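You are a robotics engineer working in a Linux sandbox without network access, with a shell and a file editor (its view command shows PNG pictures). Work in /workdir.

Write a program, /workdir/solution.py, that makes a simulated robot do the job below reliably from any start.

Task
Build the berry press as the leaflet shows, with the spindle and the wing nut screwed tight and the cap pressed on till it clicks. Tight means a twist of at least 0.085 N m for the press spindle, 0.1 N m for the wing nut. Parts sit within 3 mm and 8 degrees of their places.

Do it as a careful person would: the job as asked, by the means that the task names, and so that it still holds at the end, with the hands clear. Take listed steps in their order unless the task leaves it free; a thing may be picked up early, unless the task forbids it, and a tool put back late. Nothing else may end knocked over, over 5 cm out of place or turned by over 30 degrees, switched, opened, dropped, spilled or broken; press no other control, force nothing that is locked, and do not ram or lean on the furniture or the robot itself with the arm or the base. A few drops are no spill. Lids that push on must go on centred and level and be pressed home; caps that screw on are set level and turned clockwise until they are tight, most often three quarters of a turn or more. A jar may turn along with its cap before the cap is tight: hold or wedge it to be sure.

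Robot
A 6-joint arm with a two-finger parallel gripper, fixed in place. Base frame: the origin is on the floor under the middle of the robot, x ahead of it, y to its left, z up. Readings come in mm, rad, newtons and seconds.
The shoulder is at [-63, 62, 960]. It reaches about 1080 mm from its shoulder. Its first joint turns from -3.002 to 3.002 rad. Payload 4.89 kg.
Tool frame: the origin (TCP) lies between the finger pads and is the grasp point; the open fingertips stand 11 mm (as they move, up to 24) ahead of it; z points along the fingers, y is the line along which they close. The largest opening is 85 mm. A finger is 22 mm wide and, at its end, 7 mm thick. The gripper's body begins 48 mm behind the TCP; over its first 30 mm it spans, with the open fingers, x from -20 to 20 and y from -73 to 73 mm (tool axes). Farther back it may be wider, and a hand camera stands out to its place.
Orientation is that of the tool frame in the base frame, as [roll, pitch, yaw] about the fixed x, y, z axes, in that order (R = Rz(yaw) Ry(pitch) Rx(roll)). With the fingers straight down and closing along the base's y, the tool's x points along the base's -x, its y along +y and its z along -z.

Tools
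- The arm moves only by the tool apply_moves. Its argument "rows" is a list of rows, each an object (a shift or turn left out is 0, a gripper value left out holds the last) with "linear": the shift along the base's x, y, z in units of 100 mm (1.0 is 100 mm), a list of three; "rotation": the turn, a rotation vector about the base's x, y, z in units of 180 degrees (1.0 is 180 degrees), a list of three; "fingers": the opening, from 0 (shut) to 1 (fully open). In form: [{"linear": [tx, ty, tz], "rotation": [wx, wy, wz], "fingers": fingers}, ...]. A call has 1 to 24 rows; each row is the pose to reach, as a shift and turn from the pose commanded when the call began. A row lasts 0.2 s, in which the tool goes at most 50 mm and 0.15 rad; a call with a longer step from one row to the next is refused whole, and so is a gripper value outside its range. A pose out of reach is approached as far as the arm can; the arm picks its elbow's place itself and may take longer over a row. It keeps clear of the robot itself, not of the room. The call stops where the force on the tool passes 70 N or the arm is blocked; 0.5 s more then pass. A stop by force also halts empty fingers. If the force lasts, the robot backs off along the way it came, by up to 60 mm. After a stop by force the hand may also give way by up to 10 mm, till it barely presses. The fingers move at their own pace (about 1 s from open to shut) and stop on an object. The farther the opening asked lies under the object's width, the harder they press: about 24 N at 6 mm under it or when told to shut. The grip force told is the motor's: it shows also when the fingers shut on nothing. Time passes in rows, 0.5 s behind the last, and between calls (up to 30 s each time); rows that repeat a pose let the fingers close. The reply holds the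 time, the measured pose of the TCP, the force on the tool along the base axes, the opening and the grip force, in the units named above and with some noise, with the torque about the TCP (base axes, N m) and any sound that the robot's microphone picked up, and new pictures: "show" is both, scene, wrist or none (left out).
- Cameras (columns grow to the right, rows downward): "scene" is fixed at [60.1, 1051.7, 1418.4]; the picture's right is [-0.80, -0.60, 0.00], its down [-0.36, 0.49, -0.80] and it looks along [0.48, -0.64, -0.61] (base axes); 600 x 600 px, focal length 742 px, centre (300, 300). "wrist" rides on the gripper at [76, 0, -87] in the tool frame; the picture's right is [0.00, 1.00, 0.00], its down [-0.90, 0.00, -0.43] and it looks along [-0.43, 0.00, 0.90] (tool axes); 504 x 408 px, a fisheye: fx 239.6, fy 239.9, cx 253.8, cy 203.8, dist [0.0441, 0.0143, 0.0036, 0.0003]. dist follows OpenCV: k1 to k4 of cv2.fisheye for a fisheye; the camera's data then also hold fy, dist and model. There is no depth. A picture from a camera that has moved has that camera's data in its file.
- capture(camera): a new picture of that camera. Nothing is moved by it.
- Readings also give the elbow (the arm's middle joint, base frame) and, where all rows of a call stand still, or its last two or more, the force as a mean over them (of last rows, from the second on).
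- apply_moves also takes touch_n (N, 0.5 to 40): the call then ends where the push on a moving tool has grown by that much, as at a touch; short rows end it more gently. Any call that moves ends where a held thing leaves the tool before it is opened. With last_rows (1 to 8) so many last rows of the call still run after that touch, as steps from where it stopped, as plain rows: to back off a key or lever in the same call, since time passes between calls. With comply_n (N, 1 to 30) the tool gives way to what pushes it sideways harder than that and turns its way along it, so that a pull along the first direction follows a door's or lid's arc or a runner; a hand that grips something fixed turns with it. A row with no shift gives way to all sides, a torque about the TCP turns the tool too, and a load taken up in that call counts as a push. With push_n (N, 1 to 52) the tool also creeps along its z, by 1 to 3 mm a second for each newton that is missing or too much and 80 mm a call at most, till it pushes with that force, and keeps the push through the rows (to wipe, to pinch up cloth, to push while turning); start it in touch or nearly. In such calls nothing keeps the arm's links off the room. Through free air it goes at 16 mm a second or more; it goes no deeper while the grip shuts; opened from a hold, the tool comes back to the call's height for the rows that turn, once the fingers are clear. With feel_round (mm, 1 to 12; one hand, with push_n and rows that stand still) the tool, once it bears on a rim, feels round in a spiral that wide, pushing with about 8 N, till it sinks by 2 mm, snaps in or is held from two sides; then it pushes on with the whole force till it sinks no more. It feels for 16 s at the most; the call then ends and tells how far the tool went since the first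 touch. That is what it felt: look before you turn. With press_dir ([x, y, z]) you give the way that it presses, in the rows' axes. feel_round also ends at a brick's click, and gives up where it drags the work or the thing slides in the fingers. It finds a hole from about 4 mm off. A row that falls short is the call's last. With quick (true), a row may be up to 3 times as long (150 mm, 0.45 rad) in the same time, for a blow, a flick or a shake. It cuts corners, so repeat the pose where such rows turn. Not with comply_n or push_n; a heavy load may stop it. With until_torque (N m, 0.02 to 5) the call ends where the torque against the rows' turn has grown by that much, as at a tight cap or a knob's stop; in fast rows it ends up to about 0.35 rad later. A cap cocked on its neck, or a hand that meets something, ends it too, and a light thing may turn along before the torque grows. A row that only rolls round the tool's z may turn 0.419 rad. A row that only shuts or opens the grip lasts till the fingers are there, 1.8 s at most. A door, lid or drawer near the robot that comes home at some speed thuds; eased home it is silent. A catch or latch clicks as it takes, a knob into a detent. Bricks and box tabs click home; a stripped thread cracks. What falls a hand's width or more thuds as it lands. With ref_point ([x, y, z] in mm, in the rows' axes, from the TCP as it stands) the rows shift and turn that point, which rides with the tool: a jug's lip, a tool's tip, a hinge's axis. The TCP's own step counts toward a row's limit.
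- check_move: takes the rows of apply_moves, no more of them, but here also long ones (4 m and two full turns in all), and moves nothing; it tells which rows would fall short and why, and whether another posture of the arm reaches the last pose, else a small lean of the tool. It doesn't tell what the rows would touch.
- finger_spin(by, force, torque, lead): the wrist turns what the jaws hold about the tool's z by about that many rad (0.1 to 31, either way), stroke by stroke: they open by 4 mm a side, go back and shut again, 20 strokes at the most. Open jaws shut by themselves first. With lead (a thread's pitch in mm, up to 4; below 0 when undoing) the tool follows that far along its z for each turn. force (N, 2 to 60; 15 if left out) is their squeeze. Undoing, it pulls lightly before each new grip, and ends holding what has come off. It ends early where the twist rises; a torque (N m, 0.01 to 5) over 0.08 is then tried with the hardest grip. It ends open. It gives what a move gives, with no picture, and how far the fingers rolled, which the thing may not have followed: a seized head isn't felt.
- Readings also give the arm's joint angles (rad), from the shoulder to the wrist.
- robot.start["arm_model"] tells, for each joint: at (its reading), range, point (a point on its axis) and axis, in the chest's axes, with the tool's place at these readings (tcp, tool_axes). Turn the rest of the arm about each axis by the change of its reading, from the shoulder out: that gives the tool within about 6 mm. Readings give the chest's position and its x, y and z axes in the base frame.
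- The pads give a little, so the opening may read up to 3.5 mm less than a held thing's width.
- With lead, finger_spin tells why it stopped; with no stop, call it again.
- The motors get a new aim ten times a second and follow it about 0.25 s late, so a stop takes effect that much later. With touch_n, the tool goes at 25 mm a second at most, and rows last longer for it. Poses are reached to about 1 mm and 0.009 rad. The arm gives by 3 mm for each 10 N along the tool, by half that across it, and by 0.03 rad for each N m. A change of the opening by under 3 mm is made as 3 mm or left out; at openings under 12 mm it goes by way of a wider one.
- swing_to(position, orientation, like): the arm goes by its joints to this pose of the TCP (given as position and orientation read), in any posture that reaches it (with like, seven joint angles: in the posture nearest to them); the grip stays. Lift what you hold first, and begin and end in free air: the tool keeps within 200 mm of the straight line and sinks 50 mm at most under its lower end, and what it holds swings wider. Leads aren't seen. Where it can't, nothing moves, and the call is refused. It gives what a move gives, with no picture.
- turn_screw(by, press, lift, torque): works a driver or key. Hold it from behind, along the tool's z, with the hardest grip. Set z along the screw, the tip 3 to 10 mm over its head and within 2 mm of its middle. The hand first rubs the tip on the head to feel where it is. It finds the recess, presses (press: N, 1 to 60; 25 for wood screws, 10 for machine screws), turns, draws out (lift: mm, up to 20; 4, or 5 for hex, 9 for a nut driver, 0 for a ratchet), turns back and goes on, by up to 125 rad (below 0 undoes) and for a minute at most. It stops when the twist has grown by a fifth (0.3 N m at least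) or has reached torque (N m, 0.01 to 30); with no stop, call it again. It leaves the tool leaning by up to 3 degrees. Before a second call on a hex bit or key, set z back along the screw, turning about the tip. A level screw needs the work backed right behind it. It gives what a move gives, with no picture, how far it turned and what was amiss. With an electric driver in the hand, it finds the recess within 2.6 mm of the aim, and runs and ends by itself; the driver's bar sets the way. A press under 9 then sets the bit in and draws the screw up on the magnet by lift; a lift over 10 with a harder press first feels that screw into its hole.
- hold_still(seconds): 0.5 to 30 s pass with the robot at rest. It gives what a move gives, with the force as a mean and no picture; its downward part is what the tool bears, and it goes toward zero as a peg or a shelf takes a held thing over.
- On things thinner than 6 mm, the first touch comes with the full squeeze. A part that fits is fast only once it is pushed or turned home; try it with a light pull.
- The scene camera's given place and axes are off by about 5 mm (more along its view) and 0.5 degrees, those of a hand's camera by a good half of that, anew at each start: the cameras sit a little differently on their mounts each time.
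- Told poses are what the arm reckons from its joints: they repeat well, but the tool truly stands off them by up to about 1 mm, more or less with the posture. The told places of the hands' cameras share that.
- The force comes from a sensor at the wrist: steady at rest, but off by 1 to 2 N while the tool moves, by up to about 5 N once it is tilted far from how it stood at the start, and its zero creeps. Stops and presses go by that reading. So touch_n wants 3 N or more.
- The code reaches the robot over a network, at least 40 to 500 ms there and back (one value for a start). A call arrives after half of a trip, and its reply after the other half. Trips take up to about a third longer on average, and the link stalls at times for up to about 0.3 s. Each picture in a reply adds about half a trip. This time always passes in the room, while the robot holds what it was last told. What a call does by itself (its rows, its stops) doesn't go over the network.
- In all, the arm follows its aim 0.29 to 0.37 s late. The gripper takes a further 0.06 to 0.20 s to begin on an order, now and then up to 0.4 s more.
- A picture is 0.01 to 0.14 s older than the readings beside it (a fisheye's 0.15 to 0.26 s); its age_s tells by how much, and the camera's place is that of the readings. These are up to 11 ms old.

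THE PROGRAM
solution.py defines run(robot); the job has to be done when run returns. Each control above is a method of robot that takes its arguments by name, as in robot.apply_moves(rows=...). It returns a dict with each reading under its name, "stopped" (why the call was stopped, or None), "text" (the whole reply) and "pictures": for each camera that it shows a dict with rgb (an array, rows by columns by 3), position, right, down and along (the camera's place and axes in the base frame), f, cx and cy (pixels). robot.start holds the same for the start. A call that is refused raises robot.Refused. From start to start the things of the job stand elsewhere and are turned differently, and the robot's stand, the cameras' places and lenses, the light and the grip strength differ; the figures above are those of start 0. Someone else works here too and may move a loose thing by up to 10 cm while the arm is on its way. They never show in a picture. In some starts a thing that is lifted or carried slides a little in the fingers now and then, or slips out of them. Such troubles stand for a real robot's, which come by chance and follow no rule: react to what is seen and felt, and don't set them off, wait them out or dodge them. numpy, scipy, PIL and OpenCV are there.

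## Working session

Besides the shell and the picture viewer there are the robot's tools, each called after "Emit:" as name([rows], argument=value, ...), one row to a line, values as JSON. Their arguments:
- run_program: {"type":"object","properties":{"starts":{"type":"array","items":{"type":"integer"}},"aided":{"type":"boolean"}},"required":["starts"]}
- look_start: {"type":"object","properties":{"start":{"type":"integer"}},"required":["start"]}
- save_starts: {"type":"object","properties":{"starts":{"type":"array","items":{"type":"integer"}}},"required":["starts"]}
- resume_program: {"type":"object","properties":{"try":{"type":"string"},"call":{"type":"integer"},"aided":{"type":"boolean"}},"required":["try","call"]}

Start 0 reads:
time: 0.0
position: [160.7, 494.9, 1028.2]
orientation: [3.142, 0.0, 3.141]
wrist_force: [0.0, 0.0, 0.0]
torque: [0.0, 0.0, 0.0]
opening: 85.1
grip_force: 0.1
joint angles: [1.101, 0.028, 0.0, 1.84, 1.866, 1.571, 1.101]
elbow: [59.0, 14.0, 1385.0]
chest position: [0.1, 0.1, 960.1]
chest axes: [[1.0, 0.0, 0.0], [0.0, 1.0, 0.0], [0.0, 0.0, 1.0]]
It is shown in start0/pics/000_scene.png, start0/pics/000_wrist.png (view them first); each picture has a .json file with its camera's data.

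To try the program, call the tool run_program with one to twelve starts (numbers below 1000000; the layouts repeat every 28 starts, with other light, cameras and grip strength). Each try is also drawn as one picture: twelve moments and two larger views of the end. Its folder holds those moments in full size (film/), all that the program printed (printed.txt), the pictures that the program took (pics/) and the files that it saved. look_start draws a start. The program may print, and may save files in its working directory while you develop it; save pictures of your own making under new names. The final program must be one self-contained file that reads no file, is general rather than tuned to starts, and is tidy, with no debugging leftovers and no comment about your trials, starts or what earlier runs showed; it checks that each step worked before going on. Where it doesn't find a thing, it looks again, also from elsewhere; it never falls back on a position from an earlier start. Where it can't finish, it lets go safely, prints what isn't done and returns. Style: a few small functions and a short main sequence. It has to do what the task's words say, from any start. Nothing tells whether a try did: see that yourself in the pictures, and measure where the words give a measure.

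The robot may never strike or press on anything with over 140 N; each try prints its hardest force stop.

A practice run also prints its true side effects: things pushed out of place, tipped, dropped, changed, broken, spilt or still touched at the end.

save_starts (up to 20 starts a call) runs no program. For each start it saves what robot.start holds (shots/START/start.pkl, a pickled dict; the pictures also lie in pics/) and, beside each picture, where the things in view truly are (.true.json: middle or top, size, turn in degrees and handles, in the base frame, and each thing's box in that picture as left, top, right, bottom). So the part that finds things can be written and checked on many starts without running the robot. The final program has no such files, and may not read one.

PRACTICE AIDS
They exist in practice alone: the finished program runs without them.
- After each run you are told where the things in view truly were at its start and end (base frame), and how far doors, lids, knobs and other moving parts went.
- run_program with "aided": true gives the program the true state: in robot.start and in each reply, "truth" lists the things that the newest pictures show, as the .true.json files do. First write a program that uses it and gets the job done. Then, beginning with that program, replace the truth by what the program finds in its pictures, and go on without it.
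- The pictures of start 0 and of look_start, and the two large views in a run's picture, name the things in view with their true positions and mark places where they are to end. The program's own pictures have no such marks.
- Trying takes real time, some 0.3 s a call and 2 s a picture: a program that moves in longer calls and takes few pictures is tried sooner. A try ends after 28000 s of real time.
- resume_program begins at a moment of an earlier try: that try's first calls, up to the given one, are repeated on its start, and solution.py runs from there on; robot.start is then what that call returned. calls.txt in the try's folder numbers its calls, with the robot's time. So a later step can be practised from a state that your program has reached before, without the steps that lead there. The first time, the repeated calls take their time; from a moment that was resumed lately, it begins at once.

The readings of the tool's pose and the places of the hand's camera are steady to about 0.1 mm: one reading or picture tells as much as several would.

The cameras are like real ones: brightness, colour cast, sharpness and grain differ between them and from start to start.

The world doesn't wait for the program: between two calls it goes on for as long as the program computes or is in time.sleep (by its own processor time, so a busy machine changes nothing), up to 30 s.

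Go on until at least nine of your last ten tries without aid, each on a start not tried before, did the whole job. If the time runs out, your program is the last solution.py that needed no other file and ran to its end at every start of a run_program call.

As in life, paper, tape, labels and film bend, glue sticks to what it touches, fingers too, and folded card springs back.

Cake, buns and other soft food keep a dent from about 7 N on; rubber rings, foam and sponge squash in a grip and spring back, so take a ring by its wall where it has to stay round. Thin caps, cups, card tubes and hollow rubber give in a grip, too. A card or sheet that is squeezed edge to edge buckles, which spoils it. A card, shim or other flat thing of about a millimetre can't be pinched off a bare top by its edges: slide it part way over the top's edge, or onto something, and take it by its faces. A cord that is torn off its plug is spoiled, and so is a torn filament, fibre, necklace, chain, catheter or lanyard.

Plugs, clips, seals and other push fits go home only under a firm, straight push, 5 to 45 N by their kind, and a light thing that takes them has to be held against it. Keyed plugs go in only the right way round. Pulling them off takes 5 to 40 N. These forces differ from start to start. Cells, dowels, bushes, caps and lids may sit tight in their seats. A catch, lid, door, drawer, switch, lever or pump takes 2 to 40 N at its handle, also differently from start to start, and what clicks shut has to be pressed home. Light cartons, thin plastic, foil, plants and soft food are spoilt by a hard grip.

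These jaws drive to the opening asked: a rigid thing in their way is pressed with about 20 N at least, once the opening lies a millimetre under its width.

```bash
cd /workdir; ls -laR . | head -50; cat start0/pics/*.json; nproc; free -g; python3 -V; python3 -c "import cv2, scipy, numpy; print(cv2.__version__, scipy.__version__, numpy.__version__)"
```

```text
.:
total 16
drwxr-xr-x  4 agent agent 4096 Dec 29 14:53 .
drwxr-xr-x 22 root  root  4096 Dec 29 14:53 ..
drwxr-xr-x  2 agent agent 4096 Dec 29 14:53 pics
drwxr-xr-x  3 agent agent 4096 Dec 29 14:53 start0

./pics:
total 8
drwxr-xr-x 2 agent agent 4096 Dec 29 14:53 .
drwxr-xr-x 4 agent agent 4096 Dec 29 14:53 ..

./start0:
total 12
drwxr-xr-x 3 agent agent 4096 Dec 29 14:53 .
drwxr-xr-x 4 agent agent 4096 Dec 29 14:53 ..
drwxr-xr-x 2 agent agent 4096 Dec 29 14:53 pics

./start0/pics:
total 872
drwxr-xr-x 2 agent agent   4096 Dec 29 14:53 .
drwxr-xr-x 3 agent agent   4096 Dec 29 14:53 ..
-rw-r--r-- 1 agent agent    196 Jan  1  1970 000_scene.json
-rw-r--r-- 1 agent agent 563910 Jan  1  1970 000_scene.png
-rw-r--r-- 1 agent agent    264 Jan  1  1970 000_wrist.json
-rw-r--r-- 1 agent agent 309651 Jan  1  1970 000_wrist.png
{"position": [60.1, 1051.7, 1418.4], "right": [-0.8004, -0.5994, 0.0], "down": [-0.3636, 0.4855, -0.795], "along": [0.4766, -0.6364, -0.6066], "f": 741.7, "cx": 300.0, "cy": 300.0, "age_s": 0.116}{"position": [84.4, 495.4, 1114.9], "right": [0.0008, 1.0, 0.0007], "down": [0.903, -0.001, 0.4297], "along": [0.4297, 0.0004, -0.903], "f": 239.6, "cx": 253.8, "cy": 203.8, "fy": 239.9, "dist": [0.0441, 0.0143, 0.0036, 0.0003], "model": "fisheye", "age_s": 0.201}2
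               total        used        free      shared  buff/cache   available
Mem:               3           0           3           0           0           3
Swap:              0           0           0
Python 3.13.15
4.12.0 1.16.1 2.3.5
```

View /workdir/start0/pics/000_scene.png

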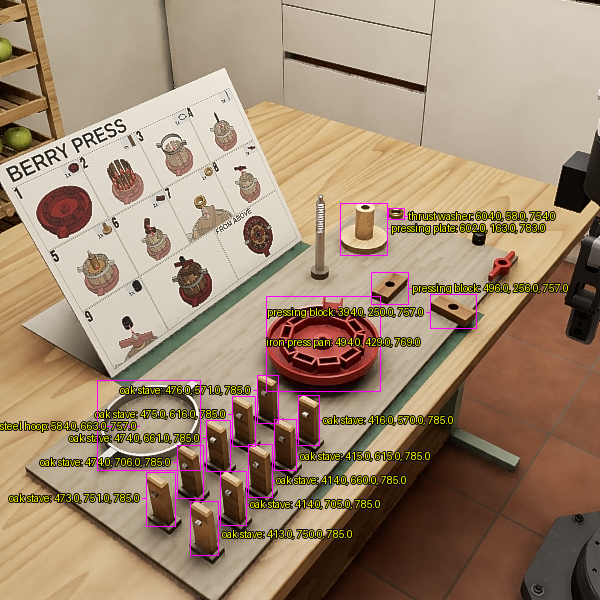

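View /workdir/start0/pics/000_wrist.png

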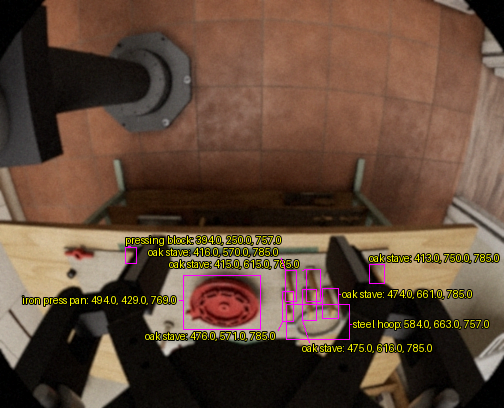

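Emit:
save_starts(starts=[0,1,2,3,4,5,6,7,8,9,10,11,12,13])

```text
shots/0: start.pkl, pics/000_scene.true.json, pics/000_wrist.true.json
shots/1: start.pkl, pics/000_scene.true.json, pics/000_wrist.true.json
shots/2: start.pkl, pics/000_scene.true.json, pics/000_wrist.true.json
shots/3: start.pkl, pics/000_scene.true.json, pics/000_wrist.true.json
shots/4: start.pkl, pics/000_scene.true.json, pics/000_wrist.true.json
shots/5: start.pkl, pics/000_scene.true.json, pics/000_wrist.true.json
shots/6: start.pkl, pics/000_scene.true.json, pics/000_wrist.true.json
shots/7: start.pkl, pics/000_scene.true.json, pics/000_wrist.true.json
shots/8: start.pkl, pics/000_scene.true.json, pics/000_wrist.true.json
shots/9: start.pkl, pics/000_scene.true.json, pics/000_wrist.true.json
shots/10: start.pkl, pics/000_scene.true.json, pics/000_wrist.true.json
shots/11: start.pkl, pics/000_scene.true.json, pics/000_wrist.true.json
shots/12: start.pkl, pics/000_scene.true.json, pics/000_wrist.true.json
shots/13: start.pkl, pics/000_scene.true.json, pics/000_wrist.true.json
```

Emit:
save_starts(starts=[14,15,16,17,18,19,20,21,22,23,24,25,26,27])

```text
shots/14: start.pkl, pics/000_scene.true.json, pics/000_wrist.true.json
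shots/15: start.pkl, pics/000_scene.true.json, pics/000_wrist.true.json
shots/16: start.pkl, pics/000_scene.true.json, pics/000_wrist.true.json
shots/17: start.pkl, pics/000_scene.true.json, pics/000_wrist.true.json
shots/18: start.pkl, pics/000_scene.true.json, pics/000_wrist.true.json
shots/19: start.pkl, pics/000_scene.true.json, pics/000_wrist.true.json
shots/20: start.pkl, pics/000_scene.true.json, pics/000_wrist.true.json
shots/21: start.pkl, pics/000_scene.true.json, pics/000_wrist.true.json
shots/22: start.pkl, pics/000_scene.true.json, pics/000_wrist.true.json
shots/23: start.pkl, pics/000_scene.true.json, pics/000_wrist.true.json
shots/24: start.pkl, pics/000_scene.true.json, pics/000_wrist.true.json
shots/25: start.pkl, pics/000_scene.true.json, pics/000_wrist.true.json
shots/26: start.pkl, pics/000_scene.true.json, pics/000_wrist.true.json
shots/27: start.pkl, pics/000_scene.true.json, pics/000_wrist.true.json
```

```bash
cd /workdir; ls -R shots/0; cat shots/0/pics/000_scene.true.json; python3 -c "
import pickle
d=pickle.load(open('shots/0/start.pkl','rb'))
for k,v in d.items():
    if k=='pictures':
        for c,p in v.items(): print(c,{a:(b if a!='rgb' else b.shape) for a,b in p.items()})
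    else: print(k,v)
"
```

```text
shots/0:
pics
start.pkl

shots/0/pics:
000_scene.json
000_scene.png
000_scene.true.json
000_wrist.json
000_wrist.png
000_wrist.true.json
{"time_s": 0.0, "things": [{"name": "iron press pan", "centre": [494.0, 429.0, 769.0], "size": [148.0, 168.0, 39.0], "yaw": 26.0, "tilt": 0, "foot_top_z": [750.0, 789.0], "box": [266, 296, 380, 391]}, {"name": "oak stave", "centre": [413.0, 750.0, 785.0], "size": [22.0, 17.0, 70.0], "yaw": 1.0, "tilt": 0, "foot_top_z": [750.0, 820.0], "box": [190, 501, 218, 555]}, {"name": "oak stave", "centre": [414.0, 705.0, 785.0], "size": [22.0, 17.0, 70.0], "yaw": 1.0, "tilt": 0, "foot_top_z": [750.0, 820.0], "box": [220, 471, 246, 525]}, {"name": "oak stave", "centre": [414.0, 660.0, 785.0], "size": [22.0, 17.0, 70.0], "yaw": 1.0, "tilt": 0, "foot_top_z": [750.0, 820.0], "box": [248, 444, 272, 497]}, {"name": "oak stave", "centre": [415.0, 615.0, 785.0], "size": [22.0, 17.0, 70.0], "yaw": 1.0, "tilt": 0, "foot_top_z": [750.0, 820.0], "box": [274, 419, 296, 470]}, {"name": "oak stave", "centre": [416.0, 570.0, 785.0], "size": [22.0, 17.0, 70.0], "yaw": 1.0, "tilt": 0, "foot_top_z": [750.0, 820.0], "box": [298, 395, 319, 445]}, {"name": "oak stave", "centre": [473.0, 751.0, 785.0], "size": [22.0, 17.0, 70.0], "yaw": 1.0, "tilt": 0, "foot_top_z": [750.0, 820.0], "box": [146, 472, 175, 526]}, {"name": "oak stave", "centre": [474.0, 706.0, 785.0], "size": [22.0, 17.0, 70.0], "yaw": 1.0, "tilt": 0, "foot_top_z": [750.0, 820.0], "box": [177, 445, 203, 498]}, {"name": "oak stave", "centre": [474.0, 661.0, 785.0], "size": [22.0, 17.0, 70.0], "yaw": 1.0, "tilt": 0, "foot_top_z": [750.0, 820.0], "box": [206, 420, 230, 471]}, {"name": "oak stave", "centre": [475.0, 616.0, 785.0], "size": [22.0, 17.0, 70.0], "yaw": 1.0, "tilt":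 0, "foot_top_z": [750.0, 820.0], "box": [232, 396, 255, 446]}, {"name": "oak stave", "centre": [476.0, 571.0, 785.0], "size": [22.0, 17.0, 70.0], "yaw": 1.0, "tilt": 0, "foot_top_z": [750.0, 820.0], "box": [257, 375, 278, 423]}, {"name": "steel hoop", "centre": [584.0, 663.0, 757.0], "size": [160.0, 116.0, 14.0], "yaw": -89.0, "tilt": 0, "foot_top_z": [750.0, 764.0], "box": [97, 380, 200, 470]}, {"name": "pressing plate", "centre": [602.0, 163.0, 783.0], "size": [77.0, 77.0, 66.0], "yaw": -89.0, "tilt": 0, "foot_top_z": [750.0, 816.0], "box": [340, 203, 387, 255]}, {"name": "pressing block", "centre": [496.0, 256.0, 757.0], "size": [60.0, 28.0, 14.0], "yaw": -89.0, "tilt": 0, "foot_top_z": [750.0, 764.0], "box": [371, 272, 408, 304]}, {"name": "pressing block", "centre": [394.0, 250.0, 757.0], "size": [60.0, 28.0, 14.0], "yaw": -7.0, "tilt": 0, "foot_top_z": [750.0, 764.0], "box": [430, 294, 476, 328]}, {"name": "thrust washer", "centre": [604.0, 58.0, 754.0], "size": [28.0, 28.0, 8.0], "yaw": -32.0, "tilt": 0, "foot_top_z": [750.0, 758.0], "box": [388, 208, 404, 219]}]}stopped None
text time: 0.0
position: [160.7, 494.9, 1028.2]
orientation: [3.142, 0.0, 3.141]
wrist_force: [0.0, 0.0, 0.0]
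torque: [0.0, 0.0, 0.0]
opening: 85.1
grip_force: 0.1
joint angles: [1.101, 0.028, 0.0, 1.84, 1.866, 1.571, 1.101]
elbow: [59.0, 14.0, 1385.0]
chest position: [0.1, 0.1, 960.1]
chest axes: [[1.0, 0.0, 0.0], [0.0, 1.0, 0.0], [0.0, 0.0, 1.0]]
time 0.0
position [160.7, 494.9, 1028.2]
orientation [3.142, 0.0, 3.141]
wrist_force [0.0, 0.0, 0.0]
torque [0.0, 0.0, 0.0]
opening 85.1
grip_force 0.1
joint angles [1.101, 0.028, 0.0, 1.84, 1.866, 1.571, 1.101]
elbow [59.0, 14.0, 1385.0]
chest position [0.1, 0.1, 960.1]
chest axes [[1.0, 0.0, 0.0], [0.0, 1.0, 0.0], [0.0, 0.0, 1.0]]
scene {'position': array([  60.1, 1051.7, 1418.4]), 'right': array([-0.8004, -0.5994,  0.    ]), 'down': array([-0.3636,  0.4855, -0.795 ]), 'along': array([ 0.4766, -0.6364, -0.6066]), 'f': 741.7, 'cx': 300.0, 'cy': 300.0, 'age_s': 0.116, 'rgb': (600, 600, 3)}
wrist {'position': array([  84.4,  495.4, 1114.9]), 'right': array([8.e-04, 1.e+00, 7.e-04]), 'down': array([ 0.903 , -0.001 ,  0.4297]), 'along': array([ 4.297e-01,  4.000e-04, -9.030e-01]), 'f': 239.6, 'cx': 253.8, 'cy': 203.8, 'fy': 239.9, 'dist': array([0.0441, 0.0143, 0.0036, 0.0003]), 'model': 'fisheye', 'age_s': 0.201, 'rgb': (408, 504, 3)}
arm_model {'at': [1.10148, 0.02775, 0.0, 1.83888, 1.86646, 1.57062, 1.1013], 'range': [[-2.96706, 2.96706], [-1.65806, 1.95477], [0.0, 0.0], [0.03491, 2.86234], [-1.15192, 4.76475], [-2.96706, 2.96706], [-3.05433, 3.05433]], 'point': [[60.0, 0.0, 0.0], [-63.1, 62.4, 0.0], [-63.1, 62.4, 0.0], [59.1, 13.7, 424.8], [228.7, 348.1, 310.5], [115.4, 405.5, 310.5], [160.6, 494.7, 210.5]], 'axis': [[0.0, 0.0, 1.0], [-0.8919, 0.4523, 0.0], [0.0, 0.0, 0.0], [-0.8919, 0.4523, 0.0], [0.8919, -0.4523, 0.0], [-0.4523, -0.8919, 0.0002], [-0.0002, -0.0001, -1.0]], 'slides': [False, False, False, False, False, False, False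], 'tcp': [160.6, 494.7, 68.5], 'tool_axes': [[-1.0, -0.0001, 0.0002], [-0.0001, 1.0, -0.0001], [-0.0002, -0.0001, -1.0]]}
```

```bash
cd /workdir; mkdir -p w; cat > w/sheet.py <<'E'
import pickle,numpy as np,cv2,json
for k in range(0,28,6):
    ims=[]
    for s in range(k,k+6):
        if s<28:
            d=pickle.load(open(f'shots/{s}/start.pkl','rb'))
            im=d['pictures']['scene']['rgb'][:,:,::-1].copy()
            cv2.putText(im,str(s),(5,25),0,1,(0,255,255),2)
        else: im=np.zeros((600,600,3),np.uint8)
        ims.append(im)
    cv2.imwrite(f'w/sheet{k}.png',np.vstack([np.hstack(ims[:3]),np.hstack(ims[3:])]))
d=pickle.load(open(f'shots/0/start.pkl','rb'))
im=d['pictures']['scene']['rgb'][:,:,::-1]
cv2.imwrite('w/leaf.png',cv2.resize(im[60:390,0:320],None,fx=4,fy=4,interpolation=cv2.INTER_CUBIC))
for s in range(28):
    d=pickle.load(open(f'shots/{s}/start.pkl','rb'))
    t=json.load(open(f'shots/{s}/pics/000_scene.true.json'))
    print(s,d['position'],d['orientation'],d['chest position'],d['pictures']['scene']['position'],d['pictures']['scene']['f'],d['pictures']['scene']['rgb'].shape)
    print('   ',[(x['name'][-6:],x['centre'],x['yaw']) for x in t['things'] if x['name']!='oak stave'], sum(x['name']=='oak stave' for x in t['things']))
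E
python3 w/sheet.py
```

```text
0 [160.7, 494.9, 1028.2] [3.142, 0.0, 3.141] [0.1, 0.1, 960.1] [  60.1 1051.7 1418.4] 741.7 (600, 600, 3)
    [('ss pan', [494.0, 429.0, 769.0], 26.0), ('l hoop', [584.0, 663.0, 757.0], -89.0), (' plate', [602.0, 163.0, 783.0], -89.0), (' block', [496.0, 256.0, 757.0], -89.0), (' block', [394.0, 250.0, 757.0], -7.0), ('washer', [604.0, 58.0, 754.0], -32.0)] 10
1 [288.8, 559.2, 1077.5] [-3.142, 0.002, -3.14] [0.1, -0.0, 960.0] [ 113.1 1221.7 1443.5] 673.5 (600, 600, 3)
    [('ss pan', [386.0, 595.0, 769.0], -72.0), ('l hoop', [545.0, 810.0, 757.0], -90.0), (' plate', [555.0, 310.0, 783.0], -90.0), (' block', [450.0, 405.0, 757.0], -90.0), (' block', [380.0, 405.0, 757.0], -90.0), ('washer', [351.0, 300.0, 754.0], -26.0)] 10
2 [532.0, 176.2, 1060.4] [-3.141, 0.0, 3.142] [0.1, -0.0, 960.0] [  89.  1137.4 1400.9] 659.6 (600, 600, 3)
    [('ss pan', [539.0, 530.0, 769.0], -60.0), ('l hoop', [645.0, 760.0, 757.0], -90.0), (' plate', [628.0, 125.0, 779.0], -80.0), (' block', [550.0, 355.0, 757.0], -90.0), (' block', [445.0, 359.0, 757.0], -133.0), ('washer', [436.0, 296.0, 754.0], 14.0)] 10
3 [286.1, 411.3, 1042.5] [3.141, 0.002, 3.141] [0.1, -0.0, 959.8] [   6.8 1076.7 1549.9] 745.0 (600, 600, 3)
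    [('ss pan', [533.0, 615.0, 769.0], -90.0), ('l hoop', [545.0, 810.0, 757.0], -90.0), (' plate', [555.0, 310.0, 783.0], -90.0), (' block', [450.0, 405.0, 757.0], -90.0), (' block', [340.0, 422.0, 757.0], -24.0), ('washer', [525.0, 192.0, 750.0], -121.0)] 10
4 [544.4, 299.7, 1031.5] [-3.142, 0.002, 3.141] [0.1, -0.0, 960.0] [  72.2 -214.7 1385.3] 637.1 (600, 600, 3)
    [('ss pan', [644.0, 557.0, 769.0], -90.0), ('l hoop', [645.0, 760.0, 757.0], -90.0), (' plate', [507.0, 116.0, 778.0], 79.0), (' block', [550.0, 355.0, 757.0], -90.0), (' block', [443.0, 387.0, 757.0], -14.0), ('washer', [617.0, 97.0, 744.0], -49.0)] 10
5 [309.8, 559.4, 1027.6] [3.142, 0.0, -3.142] [-0.1, -0.1, 960.0] [ 178.5 -328.1 1432.9] 657.1 (600, 600, 3)
    [('ss pan', [516.0, 410.0, 769.0], -13.0), ('l hoop', [595.0, 660.0, 757.0], -90.0), (' plate', [605.0, 160.0, 783.0], -90.0), (' block', [500.0, 255.0, 757.0], -90.0), (' block', [395.0, 259.0, 757.0], 75.0), ('washer', [500.0, 165.0, 754.0], -90.0)] 10
6 [120.7, 558.7, 1099.5] [-3.141, 0.0, -3.142] [0.0, 0.0, 960.0] [ 226.4 1080.9 1601.6] 701.6 (600, 600, 3)
    [('ss pan', [529.0, 539.0, 769.0], -63.0), ('l hoop', [645.0, 760.0, 757.0], -90.0), (' plate', [655.0, 260.0, 783.0], -90.0), (' block', [550.0, 355.0, 757.0], -90.0), (' block', [447.0, 385.0, 757.0], 28.0), ('washer', [575.0, 77.0, 744.0], -22.0)] 10
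7 [377.5, 421.4, 1013.3] [3.142, -0.002, 3.141] [0.1, 0.0, 960.0] [ 191.6 1070.1 1537.7] 665.0 (600, 600, 3)
    [('ss pan', [533.0, 491.0, 769.0], -9.0), ('l hoop', [545.0, 710.0, 757.0], -90.0), (' plate', [555.0, 210.0, 783.0], -90.0), (' block', [450.0, 305.0, 757.0], -90.0), (' block', [346.0, 362.0, 757.0], -151.0), ('washer', [450.0, 215.0, 754.0], -90.0)] 10
8 [365.8, 330.3, 1002.9] [3.141, 0.0, 3.142] [-0.0, -0.0, 960.1] [-314.9 1269.6 1618.3] 773.6 (600, 600, 3)
    [('ss pan', [531.0, 548.0, 769.0], -172.0), ('l hoop', [545.0, 760.0, 757.0], -90.0), (' plate', [430.0, 109.0, 773.0], 87.0), (' block', [450.0, 355.0, 757.0], -90.0), (' block', [380.0, 355.0, 757.0], -90.0), ('washer', [556.0, 145.0, 751.0], 72.0)] 10
9 [309.3, 397.8, 1105.3] [-3.141, 0.0, 3.141] [0.0, 0.1, 960.1] [ -70.6 1171.5 1362. ] 668.6 (600, 600, 3)
    [('ss pan', [393.0, 592.0, 769.0], 102.0), ('l hoop', [545.0, 810.0, 757.0], -90.0), (' plate', [555.0, 310.0, 783.0], -90.0), (' block', [450.0, 405.0, 757.0], -90.0), (' block', [345.0, 397.0, 757.0], 167.0), ('washer', [373.0, 182.0, 744.0], -82.0)] 10
10 [306.8, 373.2, 1009.3] [3.142, 0.0, -3.14] [-0.0, 0.1, 960.0] [  51.   867.8 1580.3] 718.7 (600, 600, 3)
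    [('ss pan', [555.0, 420.0, 769.0], -90.0), ('l hoop', [595.0, 660.0, 757.0], -90.0), (' plate', [605.0, 160.0, 783.0], -90.0), (' block', [390.0, 331.0, 757.0], -117.0), (' block', [430.0, 255.0, 757.0], -90.0), ('washer', [624.0, 58.0, 754.0], 83.0)] 10
11 [542.7, 137.1, 1041.2] [-3.139, 0.0, -3.14] [-0.0, 0.0, 960.0] [-213.6 1089.5 1824.7] 824.2 (600, 600, 3)
    [('ss pan', [555.0, 520.0, 769.0], -90.0), ('l hoop', [595.0, 760.0, 757.0], -90.0), (' plate', [605.0, 260.0, 783.0], -90.0), (' block', [500.0, 355.0, 757.0], -90.0), (' block', [430.0, 355.0, 757.0], -90.0), ('washer', [423.0, 147.0, 753.0], -76.0)] 10
12 [553.0, 91.3, 1015.4] [3.142, 0.0, 3.141] [-0.1, 0.0, 960.1] [ 118.6  983.7 1551.9] 722.1 (600, 600, 3)
    [('ss pan', [605.0, 470.0, 769.0], -90.0), ('l hoop', [443.0, 482.0, 757.0], 86.0), (' plate', [655.0, 210.0, 783.0], -90.0), (' block', [550.0, 305.0, 757.0], -90.0), (' block', [480.0, 305.0, 757.0], -90.0), ('washer', [704.0, 81.0, 744.0], -179.0)] 10
13 [464.1, 420.2, 1107.5] [-3.141, 0.0, 3.141] [-0.0, 0.1, 960.0] [ 277.9 1008.5 1645.3] 644.4 (600, 600, 3)
    [('ss pan', [563.0, 561.0, 769.0], -3.0), ('l hoop', [595.0, 760.0, 757.0], -90.0), (' plate', [605.0, 260.0, 783.0], -90.0), (' block', [500.0, 355.0, 757.0], -90.0), (' block', [430.0, 355.0, 757.0], -90.0), ('washer', [611.0, 103.0, 744.0], -133.0)] 10
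14 [594.9, 162.4, 1074.1] [-3.142, 0.0, -3.142] [0.2, -0.0, 960.2] [ 123.9 -258.7 1361.9] 628.3 (600, 600, 3)
    [('ss pan', [439.0, 578.0, 769.0], 43.0), ('l hoop', [495.0, 810.0, 757.0], -90.0), (' plate', [505.0, 310.0, 783.0], -90.0), (' block', [400.0, 405.0, 757.0], -90.0), (' block', [296.0, 385.0, 757.0], 37.0), ('washer', [498.0, 138.0, 744.0], -102.0)] 10
15 [561.4, -7.7, 1052.7] [3.141, 0.0, 3.141] [0.1, -0.1, 960.2] [  42.3  835.  1648.2] 591.8 (600, 600, 3)
    [('ss pan', [541.0, 476.0, 769.0], 0.0), ('l hoop', [595.0, 710.0, 757.0], -90.0), (' plate', [530.0, 54.0, 773.0], 50.0), (' block', [500.0, 305.0, 757.0], -90.0), (' block', [399.0, 384.0, 757.0], 51.0), ('washer', [377.0, 244.0, 753.0], 135.0)] 10
16 [80.4, 468.4, 1068.2] [-3.14, 0.0, 3.14] [-0.1, -0.0, 960.0] [ 234.6 -570.2 1728.8] 824.2 (600, 600, 3)
    [('ss pan', [485.0, 465.0, 769.0], -89.0), ('l hoop', [629.0, 664.0, 757.0], -90.0), (' plate', [639.0, 164.0, 783.0], -90.0), (' block', [534.0, 259.0, 757.0], -90.0), (' block', [464.0, 259.0, 757.0], -90.0), ('washer', [637.0, 56.0, 754.0], -171.0)] 10
17 [642.4, -9.4, 1054.7] [-3.141, 0.0, -3.141] [-0.2, -0.0, 960.0] [ 148.3 1222.6 1797.9] 824.2 (600, 600, 3)
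    [('ss pan', [639.0, 417.0, 769.0], -96.0), ('l hoop', [645.0, 660.0, 757.0], -90.0), (' plate', [655.0, 160.0, 783.0], -90.0), (' block', [550.0, 255.0, 757.0], -90.0), (' block', [480.0, 255.0, 757.0], -90.0), ('washer', [464.0, 119.0, 754.0], -139.0)] 10
18 [68.5, 597.2, 1044.2] [3.141, 0.0, 3.141] [-0.0, -0.1, 960.1] [ 230.4 -263.7 1496.9] 665.7 (600, 600, 3)
    [('ss pan', [424.0, 551.0, 769.0], 76.0), ('l hoop', [595.0, 760.0, 757.0], -90.0), (' plate', [605.0, 260.0, 783.0], -90.0), (' block', [500.0, 355.0, 757.0], -90.0), (' block', [395.0, 367.0, 757.0], 152.0), ('washer', [500.0, 265.0, 754.0], -90.0)] 10
19 [355.1, 396.4, 1041.9] [-3.142, 0.0, -3.141] [0.1, -0.0, 960.0] [  33.5 1043.7 1565.3] 729.0 (600, 600, 3)
    [('ss pan', [489.0, 573.0, 769.0], 137.0), ('l hoop', [572.0, 818.0, 757.0], -88.0), (' plate', [598.0, 318.0, 783.0], -88.0), (' block', [490.0, 410.0, 757.0], -88.0), (' block', [395.0, 378.0, 757.0], 56.0), ('washer', [467.0, 200.0, 752.0], -6.0)] 10
20 [297.8, 329.8, 1020.7] [3.142, 0.0, 3.141] [0.0, 0.1, 960.0] [ 111.1 1096.6 1558.8] 666.3 (600, 600, 3)
    [('ss pan', [324.0, 529.0, 769.0], 53.0), ('l hoop', [495.0, 760.0, 757.0], -90.0), (' plate', [505.0, 260.0, 783.0], -90.0), (' block', [400.0, 355.0, 757.0], -90.0), (' block', [330.0, 355.0, 757.0], -90.0), ('washer', [400.0, 265.0, 754.0], -90.0)] 10
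21 [466.0, 276.8, 1009.6] [-3.141, 0.0, -3.14] [0.0, -0.1, 959.9] [  89.6  948.4 1647.5] 705.6 (600, 600, 3)
    [('ss pan', [519.0, 565.0, 769.0], -84.0), ('l hoop', [545.0, 760.0, 757.0], -90.0), (' plate', [555.0, 260.0, 783.0], -90.0), (' block', [450.0, 355.0, 757.0], -90.0), (' block', [351.0, 338.0, 757.0], -155.0), ('washer', [558.0, 143.0, 750.0], -48.0)] 10
22 [552.4, 90.7, 1086.7] [-3.138, 0.0, 3.141] [-0.1, 0.2, 960.0] [-195.5 1008.3 1936.2] 824.2 (600, 600, 3)
    [('ss pan', [362.0, 542.0, 769.0], 13.0), ('l hoop', [495.0, 760.0, 757.0], -90.0), (' plate', [505.0, 260.0, 783.0], -90.0), (' block', [400.0, 355.0, 757.0], -90.0), (' block', [300.0, 369.0, 757.0], 1.0), ('washer', [425.0, 95.0, 744.0], -87.0)] 10
23 [407.3, 222.1, 1009.5] [-3.141, 0.0, 3.142] [0.0, -0.0, 960.2] [ -92.5 1118.4 1822.9] 824.2 (600, 600, 3)
    [('ss pan', [381.0, 435.0, 769.0], -141.0), ('l hoop', [545.0, 660.0, 757.0], -90.0), (' plate', [509.0, 10.0, 778.0], 60.0), (' block', [450.0, 255.0, 757.0], -90.0), (' block', [380.0, 255.0, 757.0], -90.0), ('washer', [422.0, -19.0, 744.0], 177.0)] 10
24 [575.6, 137.2, 1089.3] [-3.141, 0.0, -3.142] [0.1, 0.2, 960.0] [3.0000e-01 1.1139e+03 1.9439e+03] 824.2 (600, 600, 3)
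    [('ss pan', [472.0, 541.0, 769.0], -173.0), ('l hoop', [545.0, 760.0, 757.0], -90.0), (' plate', [555.0, 260.0, 783.0], -90.0), (' block', [450.0, 355.0, 757.0], -90.0), (' block', [380.0, 355.0, 757.0], -90.0), ('washer', [369.0, 235.0, 754.0], 102.0)] 10
25 [499.8, 243.6, 1024.2] [3.141, 0.0, 3.141] [-0.1, -0.2, 959.9] [ -36.3 1382.  1701.4] 824.2 (600, 600, 3)
    [('ss pan', [467.0, 520.0, 769.0], -161.0), ('l hoop', [548.0, 760.0, 757.0], -90.0), (' plate', [418.0, 112.0, 778.0], 95.0), (' block', [451.0, 355.0, 757.0], -90.0), (' block', [381.0, 356.0, 757.0], -90.0), ('washer', [354.0, 217.0, 754.0], -137.0)] 10
26 [213.5, 398.3, 1065.3] [3.141, 0.0, -3.138] [0.1, 0.1, 960.0] [-177.7  985.4 1483.1] 702.8 (600, 600, 3)
    [('ss pan', [325.0, 554.0, 769.0], 81.0), ('l hoop', [495.0, 760.0, 757.0], -90.0), (' plate', [505.0, 260.0, 783.0], -90.0), (' block', [400.0, 355.0, 757.0], -90.0), (' block', [299.0, 343.0, 757.0], 125.0), ('washer', [400.0, 265.0, 754.0], -90.0)] 10
27 [193.4, 494.4, 1108.1] [3.141, 0.0, -3.141] [0.1, 0.1, 960.0] [ 136.4 1148.7 1378.5] 738.2 (600, 600, 3)
    [('ss pan', [583.0, 448.0, 769.0], -5.0), ('l hoop', [645.0, 710.0, 757.0], -90.0), (' plate', [655.0, 210.0, 783.0], -90.0), (' block', [550.0, 305.0, 757.0], -90.0), (' block', [446.0, 366.0, 757.0], -128.0), ('washer', [550.0, 215.0, 754.0], -90.0)] 10
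```

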